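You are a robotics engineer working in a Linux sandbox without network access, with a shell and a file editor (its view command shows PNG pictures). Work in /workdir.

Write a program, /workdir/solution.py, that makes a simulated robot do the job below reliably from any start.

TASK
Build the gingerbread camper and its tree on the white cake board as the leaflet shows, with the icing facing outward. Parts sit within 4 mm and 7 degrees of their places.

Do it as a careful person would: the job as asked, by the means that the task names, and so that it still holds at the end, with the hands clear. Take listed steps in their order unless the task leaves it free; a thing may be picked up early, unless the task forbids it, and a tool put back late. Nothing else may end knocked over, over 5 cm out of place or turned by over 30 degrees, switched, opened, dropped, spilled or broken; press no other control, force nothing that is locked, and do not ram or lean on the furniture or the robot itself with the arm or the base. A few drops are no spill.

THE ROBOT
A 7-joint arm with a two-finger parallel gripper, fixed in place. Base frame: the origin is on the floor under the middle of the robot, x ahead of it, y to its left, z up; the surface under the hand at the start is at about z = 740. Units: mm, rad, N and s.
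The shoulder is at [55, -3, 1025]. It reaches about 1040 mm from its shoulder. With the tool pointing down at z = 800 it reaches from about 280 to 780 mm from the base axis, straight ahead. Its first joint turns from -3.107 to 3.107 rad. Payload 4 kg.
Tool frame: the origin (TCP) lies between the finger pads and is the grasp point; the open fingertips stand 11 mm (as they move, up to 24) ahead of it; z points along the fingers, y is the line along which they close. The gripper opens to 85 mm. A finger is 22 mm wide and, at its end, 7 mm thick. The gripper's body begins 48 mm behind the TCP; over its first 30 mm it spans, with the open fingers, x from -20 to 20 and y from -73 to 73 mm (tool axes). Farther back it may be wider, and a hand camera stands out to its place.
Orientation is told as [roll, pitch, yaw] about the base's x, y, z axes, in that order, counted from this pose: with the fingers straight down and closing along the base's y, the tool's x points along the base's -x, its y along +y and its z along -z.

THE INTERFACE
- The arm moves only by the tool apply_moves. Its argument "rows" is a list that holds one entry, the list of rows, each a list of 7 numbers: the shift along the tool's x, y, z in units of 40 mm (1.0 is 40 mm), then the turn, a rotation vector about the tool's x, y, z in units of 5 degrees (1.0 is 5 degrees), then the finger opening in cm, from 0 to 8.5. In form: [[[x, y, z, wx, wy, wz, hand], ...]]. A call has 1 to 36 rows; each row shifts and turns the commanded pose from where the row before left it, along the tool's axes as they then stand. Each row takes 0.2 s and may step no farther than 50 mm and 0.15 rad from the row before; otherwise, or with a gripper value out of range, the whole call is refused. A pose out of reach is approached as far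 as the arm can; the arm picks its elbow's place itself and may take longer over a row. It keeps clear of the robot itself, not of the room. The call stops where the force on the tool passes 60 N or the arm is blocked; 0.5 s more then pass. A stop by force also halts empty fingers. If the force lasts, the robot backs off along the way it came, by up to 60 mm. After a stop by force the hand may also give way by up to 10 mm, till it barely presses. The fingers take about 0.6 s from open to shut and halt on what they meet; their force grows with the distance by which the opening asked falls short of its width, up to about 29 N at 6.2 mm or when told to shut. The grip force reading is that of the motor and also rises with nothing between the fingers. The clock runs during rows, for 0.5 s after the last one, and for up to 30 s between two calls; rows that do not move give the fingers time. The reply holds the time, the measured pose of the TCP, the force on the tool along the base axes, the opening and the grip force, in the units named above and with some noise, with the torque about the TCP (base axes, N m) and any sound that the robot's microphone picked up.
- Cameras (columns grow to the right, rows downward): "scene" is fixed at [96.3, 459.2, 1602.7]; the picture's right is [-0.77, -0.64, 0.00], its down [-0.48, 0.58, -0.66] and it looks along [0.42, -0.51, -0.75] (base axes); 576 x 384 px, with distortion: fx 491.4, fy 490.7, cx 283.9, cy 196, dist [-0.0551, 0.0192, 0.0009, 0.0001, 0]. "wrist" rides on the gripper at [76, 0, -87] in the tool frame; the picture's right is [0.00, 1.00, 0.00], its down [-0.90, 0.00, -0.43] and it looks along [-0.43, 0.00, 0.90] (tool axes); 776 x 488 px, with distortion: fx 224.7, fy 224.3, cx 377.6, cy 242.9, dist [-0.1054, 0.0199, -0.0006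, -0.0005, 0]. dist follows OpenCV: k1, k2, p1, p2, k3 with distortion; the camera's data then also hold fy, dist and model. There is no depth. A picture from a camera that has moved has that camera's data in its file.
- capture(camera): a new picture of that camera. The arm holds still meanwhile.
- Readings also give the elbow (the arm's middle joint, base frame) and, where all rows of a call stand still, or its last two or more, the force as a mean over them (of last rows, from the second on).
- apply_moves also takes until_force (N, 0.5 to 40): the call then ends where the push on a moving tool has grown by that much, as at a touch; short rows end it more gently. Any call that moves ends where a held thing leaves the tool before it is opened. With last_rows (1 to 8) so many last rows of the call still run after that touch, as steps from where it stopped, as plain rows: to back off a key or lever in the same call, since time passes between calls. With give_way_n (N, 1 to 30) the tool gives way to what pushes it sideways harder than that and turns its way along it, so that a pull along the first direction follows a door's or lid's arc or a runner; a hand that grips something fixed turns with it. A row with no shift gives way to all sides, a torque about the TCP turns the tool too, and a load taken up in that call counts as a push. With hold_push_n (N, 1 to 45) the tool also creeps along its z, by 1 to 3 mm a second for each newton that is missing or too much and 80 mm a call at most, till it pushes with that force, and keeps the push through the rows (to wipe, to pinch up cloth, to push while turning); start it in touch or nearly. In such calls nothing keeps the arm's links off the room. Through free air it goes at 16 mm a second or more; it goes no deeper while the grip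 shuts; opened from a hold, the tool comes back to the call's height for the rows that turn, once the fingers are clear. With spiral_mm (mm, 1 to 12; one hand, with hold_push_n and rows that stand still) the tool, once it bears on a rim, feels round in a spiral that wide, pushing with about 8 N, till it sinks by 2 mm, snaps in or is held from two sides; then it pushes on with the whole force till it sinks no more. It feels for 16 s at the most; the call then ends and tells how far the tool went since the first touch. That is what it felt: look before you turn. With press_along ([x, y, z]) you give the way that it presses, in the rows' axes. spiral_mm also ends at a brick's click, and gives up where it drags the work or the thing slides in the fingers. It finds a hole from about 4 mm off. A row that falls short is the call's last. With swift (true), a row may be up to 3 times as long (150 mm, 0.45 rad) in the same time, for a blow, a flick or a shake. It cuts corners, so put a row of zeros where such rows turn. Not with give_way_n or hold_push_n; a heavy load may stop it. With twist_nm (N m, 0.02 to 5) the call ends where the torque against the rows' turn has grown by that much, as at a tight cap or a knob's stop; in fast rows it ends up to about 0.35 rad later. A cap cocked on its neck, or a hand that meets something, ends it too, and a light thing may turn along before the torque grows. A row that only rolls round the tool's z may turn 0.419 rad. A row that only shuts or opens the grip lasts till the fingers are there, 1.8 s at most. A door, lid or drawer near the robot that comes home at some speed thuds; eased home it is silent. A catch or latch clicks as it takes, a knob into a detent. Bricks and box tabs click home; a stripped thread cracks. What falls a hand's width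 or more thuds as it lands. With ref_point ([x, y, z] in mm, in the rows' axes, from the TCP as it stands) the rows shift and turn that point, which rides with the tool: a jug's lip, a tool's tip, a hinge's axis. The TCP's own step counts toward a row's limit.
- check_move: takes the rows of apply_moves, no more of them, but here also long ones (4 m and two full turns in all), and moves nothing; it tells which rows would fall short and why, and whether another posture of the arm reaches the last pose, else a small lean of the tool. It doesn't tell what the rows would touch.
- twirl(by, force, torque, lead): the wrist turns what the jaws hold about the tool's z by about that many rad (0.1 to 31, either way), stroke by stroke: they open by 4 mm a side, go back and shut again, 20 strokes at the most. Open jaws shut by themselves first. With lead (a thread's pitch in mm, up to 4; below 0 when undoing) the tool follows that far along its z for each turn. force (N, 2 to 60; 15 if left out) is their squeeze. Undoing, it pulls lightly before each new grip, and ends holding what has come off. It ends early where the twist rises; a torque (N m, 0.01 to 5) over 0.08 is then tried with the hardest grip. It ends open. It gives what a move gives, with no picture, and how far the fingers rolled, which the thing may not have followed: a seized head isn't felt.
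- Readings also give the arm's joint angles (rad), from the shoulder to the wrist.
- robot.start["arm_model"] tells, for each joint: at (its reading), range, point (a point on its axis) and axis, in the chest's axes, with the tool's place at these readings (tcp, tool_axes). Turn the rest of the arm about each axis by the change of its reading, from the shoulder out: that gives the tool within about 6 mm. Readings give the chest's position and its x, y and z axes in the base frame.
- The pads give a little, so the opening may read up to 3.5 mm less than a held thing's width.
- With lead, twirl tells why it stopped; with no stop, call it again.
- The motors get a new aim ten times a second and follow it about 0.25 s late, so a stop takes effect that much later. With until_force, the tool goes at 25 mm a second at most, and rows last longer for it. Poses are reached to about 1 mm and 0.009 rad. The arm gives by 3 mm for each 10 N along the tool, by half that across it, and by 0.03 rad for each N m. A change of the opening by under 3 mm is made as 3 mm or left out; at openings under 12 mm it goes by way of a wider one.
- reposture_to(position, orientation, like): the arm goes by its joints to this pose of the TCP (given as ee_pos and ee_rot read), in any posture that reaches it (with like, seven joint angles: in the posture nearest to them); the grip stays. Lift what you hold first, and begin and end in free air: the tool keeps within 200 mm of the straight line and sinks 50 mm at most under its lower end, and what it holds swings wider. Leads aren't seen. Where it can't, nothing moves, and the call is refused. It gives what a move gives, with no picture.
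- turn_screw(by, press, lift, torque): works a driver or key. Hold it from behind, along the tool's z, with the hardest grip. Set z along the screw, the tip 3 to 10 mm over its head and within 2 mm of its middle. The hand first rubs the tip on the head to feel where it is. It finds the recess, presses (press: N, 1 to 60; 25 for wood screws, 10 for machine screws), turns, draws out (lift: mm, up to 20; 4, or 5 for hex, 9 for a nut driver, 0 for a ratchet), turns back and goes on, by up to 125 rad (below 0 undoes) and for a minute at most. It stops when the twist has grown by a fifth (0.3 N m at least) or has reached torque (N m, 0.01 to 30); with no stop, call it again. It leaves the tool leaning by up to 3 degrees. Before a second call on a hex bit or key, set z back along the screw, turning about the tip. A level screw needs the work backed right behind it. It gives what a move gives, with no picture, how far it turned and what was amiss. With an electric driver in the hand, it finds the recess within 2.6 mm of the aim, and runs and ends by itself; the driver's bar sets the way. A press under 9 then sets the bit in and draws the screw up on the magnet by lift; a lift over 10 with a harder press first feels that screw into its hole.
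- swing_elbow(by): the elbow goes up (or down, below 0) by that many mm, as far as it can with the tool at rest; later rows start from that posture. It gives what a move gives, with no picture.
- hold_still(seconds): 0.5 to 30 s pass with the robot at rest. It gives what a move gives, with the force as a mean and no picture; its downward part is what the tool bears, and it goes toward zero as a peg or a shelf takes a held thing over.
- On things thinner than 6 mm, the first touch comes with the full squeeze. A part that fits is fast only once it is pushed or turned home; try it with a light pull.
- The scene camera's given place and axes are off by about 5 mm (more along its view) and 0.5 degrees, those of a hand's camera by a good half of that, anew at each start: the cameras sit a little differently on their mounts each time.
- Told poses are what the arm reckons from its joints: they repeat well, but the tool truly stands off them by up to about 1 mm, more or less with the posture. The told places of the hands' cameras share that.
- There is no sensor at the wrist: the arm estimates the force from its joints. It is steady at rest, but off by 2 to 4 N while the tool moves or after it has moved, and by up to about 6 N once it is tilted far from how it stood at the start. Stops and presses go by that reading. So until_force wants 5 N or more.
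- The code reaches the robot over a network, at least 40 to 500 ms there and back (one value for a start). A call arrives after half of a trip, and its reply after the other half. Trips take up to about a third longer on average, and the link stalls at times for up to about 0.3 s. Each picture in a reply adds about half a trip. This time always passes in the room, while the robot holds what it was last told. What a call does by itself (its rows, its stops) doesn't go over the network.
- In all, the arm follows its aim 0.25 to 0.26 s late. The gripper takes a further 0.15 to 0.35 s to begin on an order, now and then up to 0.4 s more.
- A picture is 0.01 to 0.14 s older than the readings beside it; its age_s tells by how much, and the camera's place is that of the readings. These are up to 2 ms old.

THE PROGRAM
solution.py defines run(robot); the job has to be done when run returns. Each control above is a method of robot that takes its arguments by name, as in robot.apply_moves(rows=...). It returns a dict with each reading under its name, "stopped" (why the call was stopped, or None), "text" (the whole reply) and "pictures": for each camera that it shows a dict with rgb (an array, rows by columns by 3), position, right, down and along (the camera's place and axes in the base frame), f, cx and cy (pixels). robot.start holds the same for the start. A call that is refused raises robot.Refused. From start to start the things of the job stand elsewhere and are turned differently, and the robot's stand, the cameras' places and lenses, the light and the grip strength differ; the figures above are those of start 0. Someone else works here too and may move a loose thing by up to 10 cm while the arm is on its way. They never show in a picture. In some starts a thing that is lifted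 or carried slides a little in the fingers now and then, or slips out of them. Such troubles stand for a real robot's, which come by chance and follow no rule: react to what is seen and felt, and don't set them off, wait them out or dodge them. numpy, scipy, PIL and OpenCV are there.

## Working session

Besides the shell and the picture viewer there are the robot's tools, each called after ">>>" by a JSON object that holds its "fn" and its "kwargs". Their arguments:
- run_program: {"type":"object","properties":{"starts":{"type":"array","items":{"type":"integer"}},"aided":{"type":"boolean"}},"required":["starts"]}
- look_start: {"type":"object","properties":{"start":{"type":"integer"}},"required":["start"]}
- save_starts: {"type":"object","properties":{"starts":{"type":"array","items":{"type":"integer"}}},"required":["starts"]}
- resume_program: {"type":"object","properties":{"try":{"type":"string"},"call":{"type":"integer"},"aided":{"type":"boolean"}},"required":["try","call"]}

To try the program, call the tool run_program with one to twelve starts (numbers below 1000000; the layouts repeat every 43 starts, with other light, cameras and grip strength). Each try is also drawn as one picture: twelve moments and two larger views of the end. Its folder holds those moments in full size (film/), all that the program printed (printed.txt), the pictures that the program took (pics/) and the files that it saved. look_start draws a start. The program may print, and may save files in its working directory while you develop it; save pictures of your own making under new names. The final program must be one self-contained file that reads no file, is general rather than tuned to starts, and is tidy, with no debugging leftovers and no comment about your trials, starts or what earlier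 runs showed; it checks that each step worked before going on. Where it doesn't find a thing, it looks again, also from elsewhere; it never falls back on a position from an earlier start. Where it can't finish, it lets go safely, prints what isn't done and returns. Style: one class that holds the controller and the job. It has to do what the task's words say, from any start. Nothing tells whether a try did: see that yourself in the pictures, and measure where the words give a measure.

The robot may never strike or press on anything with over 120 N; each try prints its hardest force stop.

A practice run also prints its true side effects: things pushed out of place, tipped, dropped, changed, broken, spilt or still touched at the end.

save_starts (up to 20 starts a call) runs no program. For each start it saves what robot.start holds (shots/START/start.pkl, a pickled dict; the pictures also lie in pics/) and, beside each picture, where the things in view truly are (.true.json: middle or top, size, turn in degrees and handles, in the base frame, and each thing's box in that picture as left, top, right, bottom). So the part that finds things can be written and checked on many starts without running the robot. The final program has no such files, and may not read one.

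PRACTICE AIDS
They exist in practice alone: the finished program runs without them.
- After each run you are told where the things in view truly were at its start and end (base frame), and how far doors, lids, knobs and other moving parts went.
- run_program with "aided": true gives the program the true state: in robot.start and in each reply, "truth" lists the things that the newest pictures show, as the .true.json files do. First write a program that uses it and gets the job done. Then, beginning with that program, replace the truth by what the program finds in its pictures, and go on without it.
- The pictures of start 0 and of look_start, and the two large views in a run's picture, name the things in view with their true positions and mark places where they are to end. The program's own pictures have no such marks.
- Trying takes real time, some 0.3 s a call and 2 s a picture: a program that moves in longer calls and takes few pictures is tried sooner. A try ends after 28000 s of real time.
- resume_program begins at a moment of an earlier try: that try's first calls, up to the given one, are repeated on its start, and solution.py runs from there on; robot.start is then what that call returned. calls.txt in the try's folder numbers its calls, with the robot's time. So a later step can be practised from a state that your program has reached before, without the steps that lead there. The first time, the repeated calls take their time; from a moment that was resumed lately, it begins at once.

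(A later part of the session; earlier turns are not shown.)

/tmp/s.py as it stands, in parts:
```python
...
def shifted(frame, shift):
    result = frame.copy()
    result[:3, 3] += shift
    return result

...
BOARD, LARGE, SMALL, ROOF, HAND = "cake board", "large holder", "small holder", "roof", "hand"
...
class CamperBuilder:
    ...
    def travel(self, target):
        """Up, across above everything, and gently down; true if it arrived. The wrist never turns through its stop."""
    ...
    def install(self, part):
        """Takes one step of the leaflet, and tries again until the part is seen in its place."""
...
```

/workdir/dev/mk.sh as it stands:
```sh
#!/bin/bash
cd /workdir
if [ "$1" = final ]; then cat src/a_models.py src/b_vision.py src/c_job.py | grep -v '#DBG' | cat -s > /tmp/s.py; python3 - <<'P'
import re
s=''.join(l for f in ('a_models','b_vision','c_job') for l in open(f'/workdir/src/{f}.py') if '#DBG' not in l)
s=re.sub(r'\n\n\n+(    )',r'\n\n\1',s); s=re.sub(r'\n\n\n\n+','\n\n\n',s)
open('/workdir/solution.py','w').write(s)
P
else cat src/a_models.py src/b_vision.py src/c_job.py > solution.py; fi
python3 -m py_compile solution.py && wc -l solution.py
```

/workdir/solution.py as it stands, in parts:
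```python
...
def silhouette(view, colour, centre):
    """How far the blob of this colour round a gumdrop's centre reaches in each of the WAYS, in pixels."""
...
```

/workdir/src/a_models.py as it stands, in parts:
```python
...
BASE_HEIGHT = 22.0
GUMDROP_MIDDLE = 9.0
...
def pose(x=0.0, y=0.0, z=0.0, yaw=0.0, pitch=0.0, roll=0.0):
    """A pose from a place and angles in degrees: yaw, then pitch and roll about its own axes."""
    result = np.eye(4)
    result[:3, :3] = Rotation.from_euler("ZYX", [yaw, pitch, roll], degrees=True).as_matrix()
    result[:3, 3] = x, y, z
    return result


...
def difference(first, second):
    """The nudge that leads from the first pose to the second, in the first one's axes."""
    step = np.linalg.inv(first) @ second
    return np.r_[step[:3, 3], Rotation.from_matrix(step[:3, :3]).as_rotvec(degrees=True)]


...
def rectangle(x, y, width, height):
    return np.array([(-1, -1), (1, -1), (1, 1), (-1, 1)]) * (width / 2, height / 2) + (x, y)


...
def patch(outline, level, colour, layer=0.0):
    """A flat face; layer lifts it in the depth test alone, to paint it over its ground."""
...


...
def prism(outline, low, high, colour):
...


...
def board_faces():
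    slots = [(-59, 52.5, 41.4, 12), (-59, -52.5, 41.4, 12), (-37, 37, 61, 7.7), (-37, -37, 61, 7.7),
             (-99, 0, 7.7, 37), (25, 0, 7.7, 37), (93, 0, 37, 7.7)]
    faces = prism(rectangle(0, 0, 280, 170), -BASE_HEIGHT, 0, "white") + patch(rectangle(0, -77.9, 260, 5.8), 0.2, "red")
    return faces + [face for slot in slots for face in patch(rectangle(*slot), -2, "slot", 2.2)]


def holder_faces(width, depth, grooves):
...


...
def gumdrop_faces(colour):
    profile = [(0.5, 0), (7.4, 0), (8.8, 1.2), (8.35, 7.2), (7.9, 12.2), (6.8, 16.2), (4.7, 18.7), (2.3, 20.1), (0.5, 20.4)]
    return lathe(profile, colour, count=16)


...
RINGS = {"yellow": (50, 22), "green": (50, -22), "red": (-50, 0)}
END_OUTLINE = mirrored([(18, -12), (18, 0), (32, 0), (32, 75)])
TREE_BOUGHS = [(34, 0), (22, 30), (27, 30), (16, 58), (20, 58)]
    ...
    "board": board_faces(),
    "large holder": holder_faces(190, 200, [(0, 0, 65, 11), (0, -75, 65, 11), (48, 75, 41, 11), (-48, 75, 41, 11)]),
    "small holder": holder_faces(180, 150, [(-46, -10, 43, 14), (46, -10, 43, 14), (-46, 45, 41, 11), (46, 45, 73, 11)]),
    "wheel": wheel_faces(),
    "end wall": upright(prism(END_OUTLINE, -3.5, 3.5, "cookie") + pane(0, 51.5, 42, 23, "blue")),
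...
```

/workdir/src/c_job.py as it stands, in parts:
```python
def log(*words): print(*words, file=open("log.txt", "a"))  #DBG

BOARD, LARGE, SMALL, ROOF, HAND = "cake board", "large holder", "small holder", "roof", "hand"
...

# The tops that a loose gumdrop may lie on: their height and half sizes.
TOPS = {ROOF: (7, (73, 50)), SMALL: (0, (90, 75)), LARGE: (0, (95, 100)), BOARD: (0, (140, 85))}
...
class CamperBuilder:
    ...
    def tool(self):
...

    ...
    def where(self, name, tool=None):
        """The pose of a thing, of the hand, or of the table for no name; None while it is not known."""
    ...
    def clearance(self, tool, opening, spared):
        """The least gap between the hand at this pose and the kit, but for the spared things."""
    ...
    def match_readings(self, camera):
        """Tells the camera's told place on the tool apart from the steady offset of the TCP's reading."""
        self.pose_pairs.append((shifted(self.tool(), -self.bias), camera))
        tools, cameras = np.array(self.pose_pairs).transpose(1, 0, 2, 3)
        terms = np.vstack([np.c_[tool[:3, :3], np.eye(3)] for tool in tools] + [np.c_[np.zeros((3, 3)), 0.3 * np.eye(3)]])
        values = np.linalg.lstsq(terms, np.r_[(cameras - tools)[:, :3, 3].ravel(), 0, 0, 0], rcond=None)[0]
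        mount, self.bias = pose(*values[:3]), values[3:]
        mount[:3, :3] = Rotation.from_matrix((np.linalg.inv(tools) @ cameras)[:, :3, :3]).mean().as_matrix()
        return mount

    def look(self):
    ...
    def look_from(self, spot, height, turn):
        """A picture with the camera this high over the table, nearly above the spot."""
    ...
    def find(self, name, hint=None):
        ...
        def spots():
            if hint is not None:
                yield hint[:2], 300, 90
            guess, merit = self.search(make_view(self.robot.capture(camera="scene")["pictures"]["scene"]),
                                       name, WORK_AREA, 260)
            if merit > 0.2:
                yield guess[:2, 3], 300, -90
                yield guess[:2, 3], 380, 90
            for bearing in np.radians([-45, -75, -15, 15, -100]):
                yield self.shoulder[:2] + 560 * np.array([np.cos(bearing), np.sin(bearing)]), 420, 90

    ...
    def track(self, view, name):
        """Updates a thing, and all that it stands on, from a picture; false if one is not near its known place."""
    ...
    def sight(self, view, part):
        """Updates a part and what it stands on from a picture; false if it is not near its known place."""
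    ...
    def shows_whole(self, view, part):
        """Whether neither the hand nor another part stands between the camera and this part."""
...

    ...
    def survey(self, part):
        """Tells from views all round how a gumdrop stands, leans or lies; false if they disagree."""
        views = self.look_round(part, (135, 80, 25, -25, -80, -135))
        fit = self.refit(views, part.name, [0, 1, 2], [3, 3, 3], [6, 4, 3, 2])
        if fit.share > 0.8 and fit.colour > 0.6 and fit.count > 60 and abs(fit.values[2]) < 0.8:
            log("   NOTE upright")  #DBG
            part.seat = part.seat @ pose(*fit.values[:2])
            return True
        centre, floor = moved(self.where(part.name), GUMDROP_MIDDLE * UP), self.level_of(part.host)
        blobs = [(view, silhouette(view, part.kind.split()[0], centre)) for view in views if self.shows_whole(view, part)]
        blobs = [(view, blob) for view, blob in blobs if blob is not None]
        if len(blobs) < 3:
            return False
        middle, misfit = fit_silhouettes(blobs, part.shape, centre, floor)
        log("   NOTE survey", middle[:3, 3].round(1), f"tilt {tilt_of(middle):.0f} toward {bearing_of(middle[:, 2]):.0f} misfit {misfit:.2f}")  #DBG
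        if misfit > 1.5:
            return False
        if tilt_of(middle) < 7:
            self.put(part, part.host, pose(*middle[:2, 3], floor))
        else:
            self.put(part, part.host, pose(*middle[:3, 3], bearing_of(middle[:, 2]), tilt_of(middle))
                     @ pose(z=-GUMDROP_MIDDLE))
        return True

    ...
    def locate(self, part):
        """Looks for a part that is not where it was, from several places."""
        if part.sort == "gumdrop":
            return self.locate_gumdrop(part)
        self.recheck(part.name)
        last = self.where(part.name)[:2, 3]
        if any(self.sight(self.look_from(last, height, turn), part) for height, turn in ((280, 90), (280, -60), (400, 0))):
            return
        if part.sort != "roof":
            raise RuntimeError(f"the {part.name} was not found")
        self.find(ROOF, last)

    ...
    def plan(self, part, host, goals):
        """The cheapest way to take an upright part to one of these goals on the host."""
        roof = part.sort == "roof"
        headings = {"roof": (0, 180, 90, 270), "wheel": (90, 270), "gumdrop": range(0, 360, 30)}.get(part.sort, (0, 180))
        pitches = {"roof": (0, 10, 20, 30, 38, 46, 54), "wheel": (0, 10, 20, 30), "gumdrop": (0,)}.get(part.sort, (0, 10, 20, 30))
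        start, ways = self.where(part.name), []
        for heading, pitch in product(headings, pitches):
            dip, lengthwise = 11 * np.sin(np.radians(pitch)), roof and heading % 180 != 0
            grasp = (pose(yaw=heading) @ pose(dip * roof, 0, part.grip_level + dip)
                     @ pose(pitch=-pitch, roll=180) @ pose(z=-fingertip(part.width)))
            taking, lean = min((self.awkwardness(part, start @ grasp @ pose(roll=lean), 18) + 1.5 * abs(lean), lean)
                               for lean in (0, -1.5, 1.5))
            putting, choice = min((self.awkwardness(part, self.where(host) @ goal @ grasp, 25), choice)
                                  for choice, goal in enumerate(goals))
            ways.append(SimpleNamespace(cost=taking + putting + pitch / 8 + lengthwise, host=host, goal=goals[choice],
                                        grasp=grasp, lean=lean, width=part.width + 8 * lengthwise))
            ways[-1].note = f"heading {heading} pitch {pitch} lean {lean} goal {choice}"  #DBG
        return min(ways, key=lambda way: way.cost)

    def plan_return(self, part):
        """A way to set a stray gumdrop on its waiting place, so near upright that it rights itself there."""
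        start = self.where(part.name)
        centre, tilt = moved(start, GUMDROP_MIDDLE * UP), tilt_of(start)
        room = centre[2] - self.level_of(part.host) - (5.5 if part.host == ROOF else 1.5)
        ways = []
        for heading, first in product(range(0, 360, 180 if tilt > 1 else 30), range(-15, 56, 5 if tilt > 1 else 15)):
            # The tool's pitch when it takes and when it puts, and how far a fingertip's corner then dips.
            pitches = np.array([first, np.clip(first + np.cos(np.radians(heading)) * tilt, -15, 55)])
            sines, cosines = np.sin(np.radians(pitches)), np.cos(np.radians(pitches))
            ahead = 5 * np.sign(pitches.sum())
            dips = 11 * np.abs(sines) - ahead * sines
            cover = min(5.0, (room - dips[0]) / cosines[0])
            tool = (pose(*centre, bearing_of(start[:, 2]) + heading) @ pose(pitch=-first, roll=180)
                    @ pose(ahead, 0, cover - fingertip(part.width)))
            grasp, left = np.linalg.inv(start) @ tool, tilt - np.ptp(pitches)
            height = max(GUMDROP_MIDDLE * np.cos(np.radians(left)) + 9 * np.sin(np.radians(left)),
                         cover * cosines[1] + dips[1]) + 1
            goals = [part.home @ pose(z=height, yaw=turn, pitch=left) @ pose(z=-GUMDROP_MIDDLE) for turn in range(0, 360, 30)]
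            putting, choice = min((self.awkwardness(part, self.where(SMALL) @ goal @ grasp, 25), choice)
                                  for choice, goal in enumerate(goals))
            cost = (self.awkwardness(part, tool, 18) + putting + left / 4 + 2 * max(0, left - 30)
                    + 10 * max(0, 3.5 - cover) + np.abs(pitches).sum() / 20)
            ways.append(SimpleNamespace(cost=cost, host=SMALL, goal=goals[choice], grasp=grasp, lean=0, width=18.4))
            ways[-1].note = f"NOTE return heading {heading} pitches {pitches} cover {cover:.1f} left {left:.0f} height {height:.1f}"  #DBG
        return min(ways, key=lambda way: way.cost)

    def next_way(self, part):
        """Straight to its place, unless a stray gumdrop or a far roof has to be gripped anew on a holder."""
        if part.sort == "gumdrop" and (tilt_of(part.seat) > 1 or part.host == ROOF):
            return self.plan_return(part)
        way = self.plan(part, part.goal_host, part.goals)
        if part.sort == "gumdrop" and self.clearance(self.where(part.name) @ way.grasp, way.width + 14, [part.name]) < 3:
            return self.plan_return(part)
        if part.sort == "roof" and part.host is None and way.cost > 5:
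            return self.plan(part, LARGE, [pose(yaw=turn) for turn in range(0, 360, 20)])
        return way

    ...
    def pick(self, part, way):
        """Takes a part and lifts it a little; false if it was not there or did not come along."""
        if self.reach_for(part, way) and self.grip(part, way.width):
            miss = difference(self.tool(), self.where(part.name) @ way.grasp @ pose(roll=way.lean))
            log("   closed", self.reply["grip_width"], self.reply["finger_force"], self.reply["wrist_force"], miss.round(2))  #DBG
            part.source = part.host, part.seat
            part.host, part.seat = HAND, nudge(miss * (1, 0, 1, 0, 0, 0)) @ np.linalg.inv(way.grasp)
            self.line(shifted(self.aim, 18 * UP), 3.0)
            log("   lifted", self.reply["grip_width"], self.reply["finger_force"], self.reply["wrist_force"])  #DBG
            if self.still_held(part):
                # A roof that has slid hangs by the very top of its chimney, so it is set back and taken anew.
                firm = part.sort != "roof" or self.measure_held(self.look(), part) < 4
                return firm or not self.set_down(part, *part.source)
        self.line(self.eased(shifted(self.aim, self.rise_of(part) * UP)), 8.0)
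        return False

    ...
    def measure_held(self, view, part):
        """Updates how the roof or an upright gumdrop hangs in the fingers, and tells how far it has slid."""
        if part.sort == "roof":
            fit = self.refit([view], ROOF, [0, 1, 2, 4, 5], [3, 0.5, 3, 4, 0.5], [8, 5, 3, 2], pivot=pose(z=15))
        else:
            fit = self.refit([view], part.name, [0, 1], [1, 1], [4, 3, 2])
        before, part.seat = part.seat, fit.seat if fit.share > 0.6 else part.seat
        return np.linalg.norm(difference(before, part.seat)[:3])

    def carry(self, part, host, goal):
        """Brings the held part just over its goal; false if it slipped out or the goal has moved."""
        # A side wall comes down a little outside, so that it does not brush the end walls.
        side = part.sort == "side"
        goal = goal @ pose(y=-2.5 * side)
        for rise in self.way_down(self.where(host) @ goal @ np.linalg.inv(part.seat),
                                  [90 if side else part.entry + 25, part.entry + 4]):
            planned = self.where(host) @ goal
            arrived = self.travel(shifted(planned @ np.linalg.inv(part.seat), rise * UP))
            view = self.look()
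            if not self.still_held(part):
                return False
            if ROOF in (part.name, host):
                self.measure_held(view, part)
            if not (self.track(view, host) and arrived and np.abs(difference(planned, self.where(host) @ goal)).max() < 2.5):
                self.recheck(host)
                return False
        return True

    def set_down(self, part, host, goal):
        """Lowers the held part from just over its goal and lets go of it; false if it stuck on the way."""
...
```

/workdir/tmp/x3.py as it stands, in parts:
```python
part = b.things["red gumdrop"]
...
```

```bash
cd /workdir; python - <<'P'
def edit(p,pairs):
    s=open(p).read()
    for a,b in pairs:
        assert s.count(a)==1,(s.count(a),a); s=s.replace(a,b)
    open(p,'w').write(s)
edit('src/a_models.py',[
('''    faces = prism(rectangle(0, 0, 280, 170), -BASE_HEIGHT, 0, "white") + patch(rectangle(0, -77.9, 260, 5.8), 0.2, "red")
''','''    faces = prism(rectangle(0, 0, 280, 170), -BASE_HEIGHT, 0, "white")
    faces += patch(rectangle(0, -77.9, 260, 5.8), 0.2, "red")
'''),
('''(7.9, 12.2), (6.8, 16.2), (4.7, 18.7), (2.3, 20.1), (0.5, 20.4)]''','''(7.9, 12.2),
               (6.8, 16.2), (4.7, 18.7), (2.3, 20.1), (0.5, 20.4)]'''),
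('''    "large holder": holder_faces(190, 200, [(0, 0, 65, 11), (0, -75, 65, 11), (48, 75, 41, 11), (-48, 75, 41, 11)]),
    "small holder": holder_faces(180, 150, [(-46, -10, 43, 14), (46, -10, 43, 14), (-46, 45, 41, 11), (46, 45, 73, 11)]),
''','''    "large holder": holder_faces(190, 200, LARGE_GROOVES),
    "small holder": holder_faces(180, 150, SMALL_GROOVES),
'''),
('''END_OUTLINE =''','''LARGE_GROOVES = [(0, 0, 65, 11), (0, -75, 65, 11), (48, 75, 41, 11), (-48, 75, 41, 11)]
SMALL_GROOVES = [(-46, -10, 43, 14), (46, -10, 43, 14), (-46, 45, 41, 11), (46, 45, 73, 11)]
END_OUTLINE ='''),
])
edit('src/c_job.py',[
('''        terms = np.vstack([np.c_[tool[:3, :3], np.eye(3)] for tool in tools] + [np.c_[np.zeros((3, 3)), 0.3 * np.eye(3)]])
''','''        prior = np.c_[np.zeros((3, 3)), 0.3 * np.eye(3)]
        terms = np.vstack([np.c_[tool[:3, :3], np.eye(3)] for tool in tools] + [prior])
'''),
('''        blobs = [(view, silhouette(view, part.kind.split()[0], centre)) for view in views if self.shows_whole(view, part)]
''','''        colour = part.kind.split()[0]
        blobs = [(view, silhouette(view, colour, centre)) for view in views if self.shows_whole(view, part)]
'''),
('''        if any(self.sight(self.look_from(last, height, turn), part) for height, turn in ((280, 90), (280, -60), (400, 0))):
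            return
''','''        for height, turn in ((280, 90), (280, -60), (400, 0)):
            if self.sight(self.look_from(last, height, turn), part):
                return
'''),
('''        headings = {"roof": (0, 180, 90, 270), "wheel": (90, 270), "gumdrop": range(0, 360, 30)}.get(part.sort, (0, 180))
        pitches = {"roof": (0, 10, 20, 30, 38, 46, 54), "wheel": (0, 10, 20, 30), "gumdrop": (0,)}.get(part.sort, (0, 10, 20, 30))
''','''        headings, pitches = APPROACHES.get(part.sort, APPROACHES["plate"])
'''),
('''# The tops that a loose''','''# The headings and pitches from which the hand may take a part; walls, sides and trees are plates.
APPROACHES = {"roof": ((0, 180, 90, 270), (0, 10, 20, 30, 38, 46, 54)), "wheel": ((90, 270), (0, 10, 20, 30)),
              "gumdrop": (range(0, 360, 30), (0,)), "plate": ((0, 180), (0, 10, 20, 30))}

# The tops that a loose'''),
('''            goals = [part.home @ pose(z=height, yaw=turn, pitch=left) @ pose(z=-GUMDROP_MIDDLE) for turn in range(0, 360, 30)]
''','''            goals = [part.home @ pose(z=height, yaw=turn, pitch=left) @ pose(z=-GUMDROP_MIDDLE)
                     for turn in range(0, 360, 30)]
'''),
('''        if part.sort == "gumdrop" and self.clearance(self.where(part.name) @ way.grasp, way.width + 14, [part.name]) < 3:
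''','''        gap = self.clearance(self.where(part.name) @ way.grasp, way.width + 14, [part.name])
        if part.sort == "gumdrop" and gap < 3:
'''),
('''            if not (self.track(view, host) and arrived and np.abs(difference(planned, self.where(host) @ goal)).max() < 2.5):
''','''            if not (self.track(view, host) and arrived
                    and np.abs(difference(planned, self.where(host) @ goal)).max() < 2.5):
'''),
('np.radians([-45, -75, -15, 15, -100])','np.radians([-45, -75, -15, 15, -100, 45])'),
('''                firm = part.sort != "roof" or self.measure_held(self.look(), part) < 4
                return firm or not self.set_down(part, *part.source)
''','''                if part.sort == "roof" and self.measure_held(self.look(), part) > 4:
                    self.set_down(part, *part.source)
                return part.host == HAND
'''),
('''        before, part.seat = part.seat, fit.seat if fit.share > 0.6 else part.seat
        return np.linalg.norm(difference(before, part.seat)[:3])
''','''        if fit.share < 0.6:
            return 0.0
        slide = np.linalg.norm(difference(part.seat, fit.seat)[:3])
        part.seat = fit.seat
        return slide
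'''),
])
P
dev/mk.sh final; awk 'length>120{print FILENAME": "FNR": "length}' solution.py; cat tmp/x3.py; echo ----; cat tmp/x4.py
```

```text
1374 solution.py
part = b.things["red gumdrop"]
def tr():
    t = [t for t in b.truth if "red gum" in t["name"]]
    return t[0] if t else None
def trial(off, method):
    for _ in range(3):
        way = b.plan(part, ROOF, part.goals)
        if b.pick(part, way): break
        b.locate(part)
    b.carry(part, ROOF, way.goal)
    target = b.where(ROOF) @ way.goal @ np.linalg.inv(part.seat) @ pose(*off)
    above = shifted(target, 7 * UP)
    b.line(above, 2.0); b.settle(above)
    method(target)
    res = difference(b.where(ROOF) @ way.goal @ np.linalg.inv(part.seat), b.tool())[:3].round(1); f = b.reply["wrist_force"], b.reply["finger_force"], b.reply["grip_width"]
    b.set_fingers(b.reply["grip_width"] + 14)
    part.host, part.seat = ROOF, way.goal
    b.line(b.eased(shifted(target, b.rise_of(part) * UP)), 8.0)
    v = b.look(); t = tr()
    fit = b.refit([v], part.name, [0, 1], [3, 3], [6, 4, 3, 2])
    log("TRIAL", method.__name__, off, "res", res, f, "tilt", t["tilt"], t["centre"], "v", b.count, "fit", (fit.values @ (np.linalg.inv(v.tool) @ b.where(part.name))[:2, :2].T).round(1), round(fit.share, 2))
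    if SURVEY(t):
        centre = moved(b.where(part.name), GUMDROP_MIDDLE * UP)
        for turn in (135, 45, -45, -135):
            b.travel(b.eased(pose(*centre, b.heading_at(centre, turn)) @ pose(90, 0, 100) @ pose(pitch=25, roll=180) @ pose(-76, 0, 87))); b.look()
        log("   after", tr()["tilt"])
    if tr()["tilt"] > 30:
        b.locate(part); way = b.next_way(part); b.pick(part, way); b.place(part, way.host, way.goal); b.inspect(part)
    elif tr()["tilt"] > 3:
        way = b.plan(part, SMALL, [part.home @ pose(z=1.5, yaw=k) for k in range(0, 360, 30)])
        b.pick(part, way); b.place(part, SMALL, way.goal); part.seat = shifted(part.seat, -1.5 * UP)
def plain(target):
    b.line(target, 1.5, until_force=12); b.settle(target)
SURVEY = lambda t: True
for r in (1.0, 1.5, 2.0):
    for off in ((r, 0), (-r, 0), (0, r), (0, -r)):
        trial(off, plain)
return
----
def truth(part):
    return [(t["centre"], t["tilt"]) for t in b.truth if part.name in t["name"]]
def misplace(part, spot):
    home, part.home = part.home, pose(*spot)
    way = b.plan_return(part); part.home = home
    log("HARNESS", way.note, b.pick(part, way), b.place(part, way.host, way.goal)); b.look(); log("HARNESS put", truth(part))
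    part.seat = home
def topple(part, host, spot):
    way = b.plan(part, ROOF, part.goals); b.pick(part, way)
    p = moved(b.where(host), spot)
    tool = pose(*p, b.heading_at(p, 90)) @ pose(pitch=-58, roll=180) @ pose(z=-20)
    b.travel(tool); b.set_fingers(32); b.still_held(part); b.rise(); b.look(); log("HARNESS toppled", truth(part))
y, g, r = [b.things[c + " gumdrop"] for c in ("yellow", "green", "red")]
b.locate(y); b.install(y); log("HARNESS installed", truth(y))
misplace(g, (40, 17)); b.install(g); log("HARNESS installed", truth(g))
topple(r, SMALL, (20, -40, 18)); b.install(r); log("HARNESS installed", truth(r))
```

```bash
cd /workdir; grep -n -A2 "STEP rear" runs/047_start133/log.txt | cut -c1-120; cat > tmp/x6.py <<'P'
T = b.things
T[LARGE].seat = T[LARGE].seat @ pose(60, 50, 0, 12)
b.install(T["rear wall"]); log("HARNESS A done")
b.install(T["front wall"])
pick = b.pick
def pick2(part, way):
    ok = pick(part, way)
    if ok and part.name == "window side":
        T[BOARD].seat = T[BOARD].seat @ pose(-55, 60, 0, -10)
    if ok and part.name == "door side":
        b.travel(shifted(b.aim, np.array([0, -150, 120])))
        raise RuntimeError("harness")
    return ok
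b.pick = pick2
P
```

```text
41:STEP rear wall 151.0
42-   plan rear wall: cost 0.3 cake board heading 180 pitch 0 lean 0 goal 0
43-   v24 fit large holder: [0.41 0.13 0.02] +-[0.08 0.05 0.05] share 0.81 n 899 colour 0.61 area 47436 least 0.70
```

```bash
cd /workdir; python dev/mkres.py 047_start133 24 tmp/x6.py; grep -n capture runs/047_start133/calls.txt | sed -n 22,26p
```

```text
1409 solution.py
step rear wall call 87 (if no scene pictures were taken) 100 100
74:74 138.7 s capture
85:85 151.1 s capture
87:87 155.6 s capture
89:89 158.0 s capture
95:95 164.6 s capture
```

>>> {"fn": "resume_program", "kwargs": {"try": "047_start133", "call": 87, "aided": true}}

```text
start 133: the program ran to its end; ended at 346 s after 141 calls; force stops 0; side effects: none; picture: runs/048_start133/film.png
truly, at the start (base frame, mm): slotted cake board middle [500.0, -84.0, 751.0], turned -82.0 degrees; door side cookie middle [430.0, 212.0, 801.0], turned -77.0 degrees; window side cookie middle [503.0, 229.0, 801.0], turned 103.0 degrees; end wall cookie middle [565.0, 293.0, 793.0], turned -77.0 degrees; chocolate wheel cookie middle [360.0, -340.0, 771.0], turned -86.0 degrees; end wall cookie middle [587.0, 199.0, 793.0], turned -77.0 degrees; chocolate wheel cookie middle [367.0, -432.0, 771.0], turned -86.0 degrees; roof cookie middle [563.0, -352.0, 751.0], turned 2.0 degrees; red gumdrop middle [323.0, -445.0, 772.0], turned -86.0 degrees; green gumdrop middle [315.0, -335.0, 772.0], turned -86.0 degrees; yellow gumdrop middle [319.0, -390.0, 772.0], turned -86.0 degrees; forked tree cookie middle [415.0, -336.0, 792.0], turned -86.0 degrees; pointed tree cookie middle [422.0, -428.0, 796.0], turned -86.0 degrees; small cookie holder middle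 [374.0, -385.0, 751.0], turned -86.0 degrees
truly, at the end (base frame, mm): slotted cake board middle [500.0, -84.0, 751.0], turned -82.0 degrees; door side cookie middle [430.0, 212.0, 801.0], turned -77.0 degrees; window side cookie middle [531.0, -42.0, 801.0], turned 98.0 degrees; end wall cookie middle [503.0, -109.0, 793.0], turned 8.0 degrees; end wall cookie middle [486.0, 14.0, 793.0], turned -172.0 degrees; chocolate wheel cookie middle [439.0, -34.0, 771.0], turned -82.0 degrees; roof cookie middle [563.0, -352.0, 751.0], turned 2.0 degrees; forked tree cookie middle [415.0, -336.0, 792.0], turned -86.0 degrees; pointed tree cookie middle [422.0, -428.0, 796.0], turned -86.0 degrees; large cookie holder middle [503.0, 229.0, 751.0], turned -77.0 degrees; camping bowl middle [445.0, 410.0, 764.0], turned -90.0 degrees; camping bowl middle [545.0, 515.0, 764.0], turned -90.0 degrees; leaflet middle [793.0, -2.0, 873.0], turned -90.0 degrees
Stopped: harness.
Not done: door side, roof, yellow gumdrop, green gumdrop, red gumdrop, forked tree, pointed tree.
```

```bash
cd /workdir; dev/mk.sh
```

```text
1409 solution.py
```

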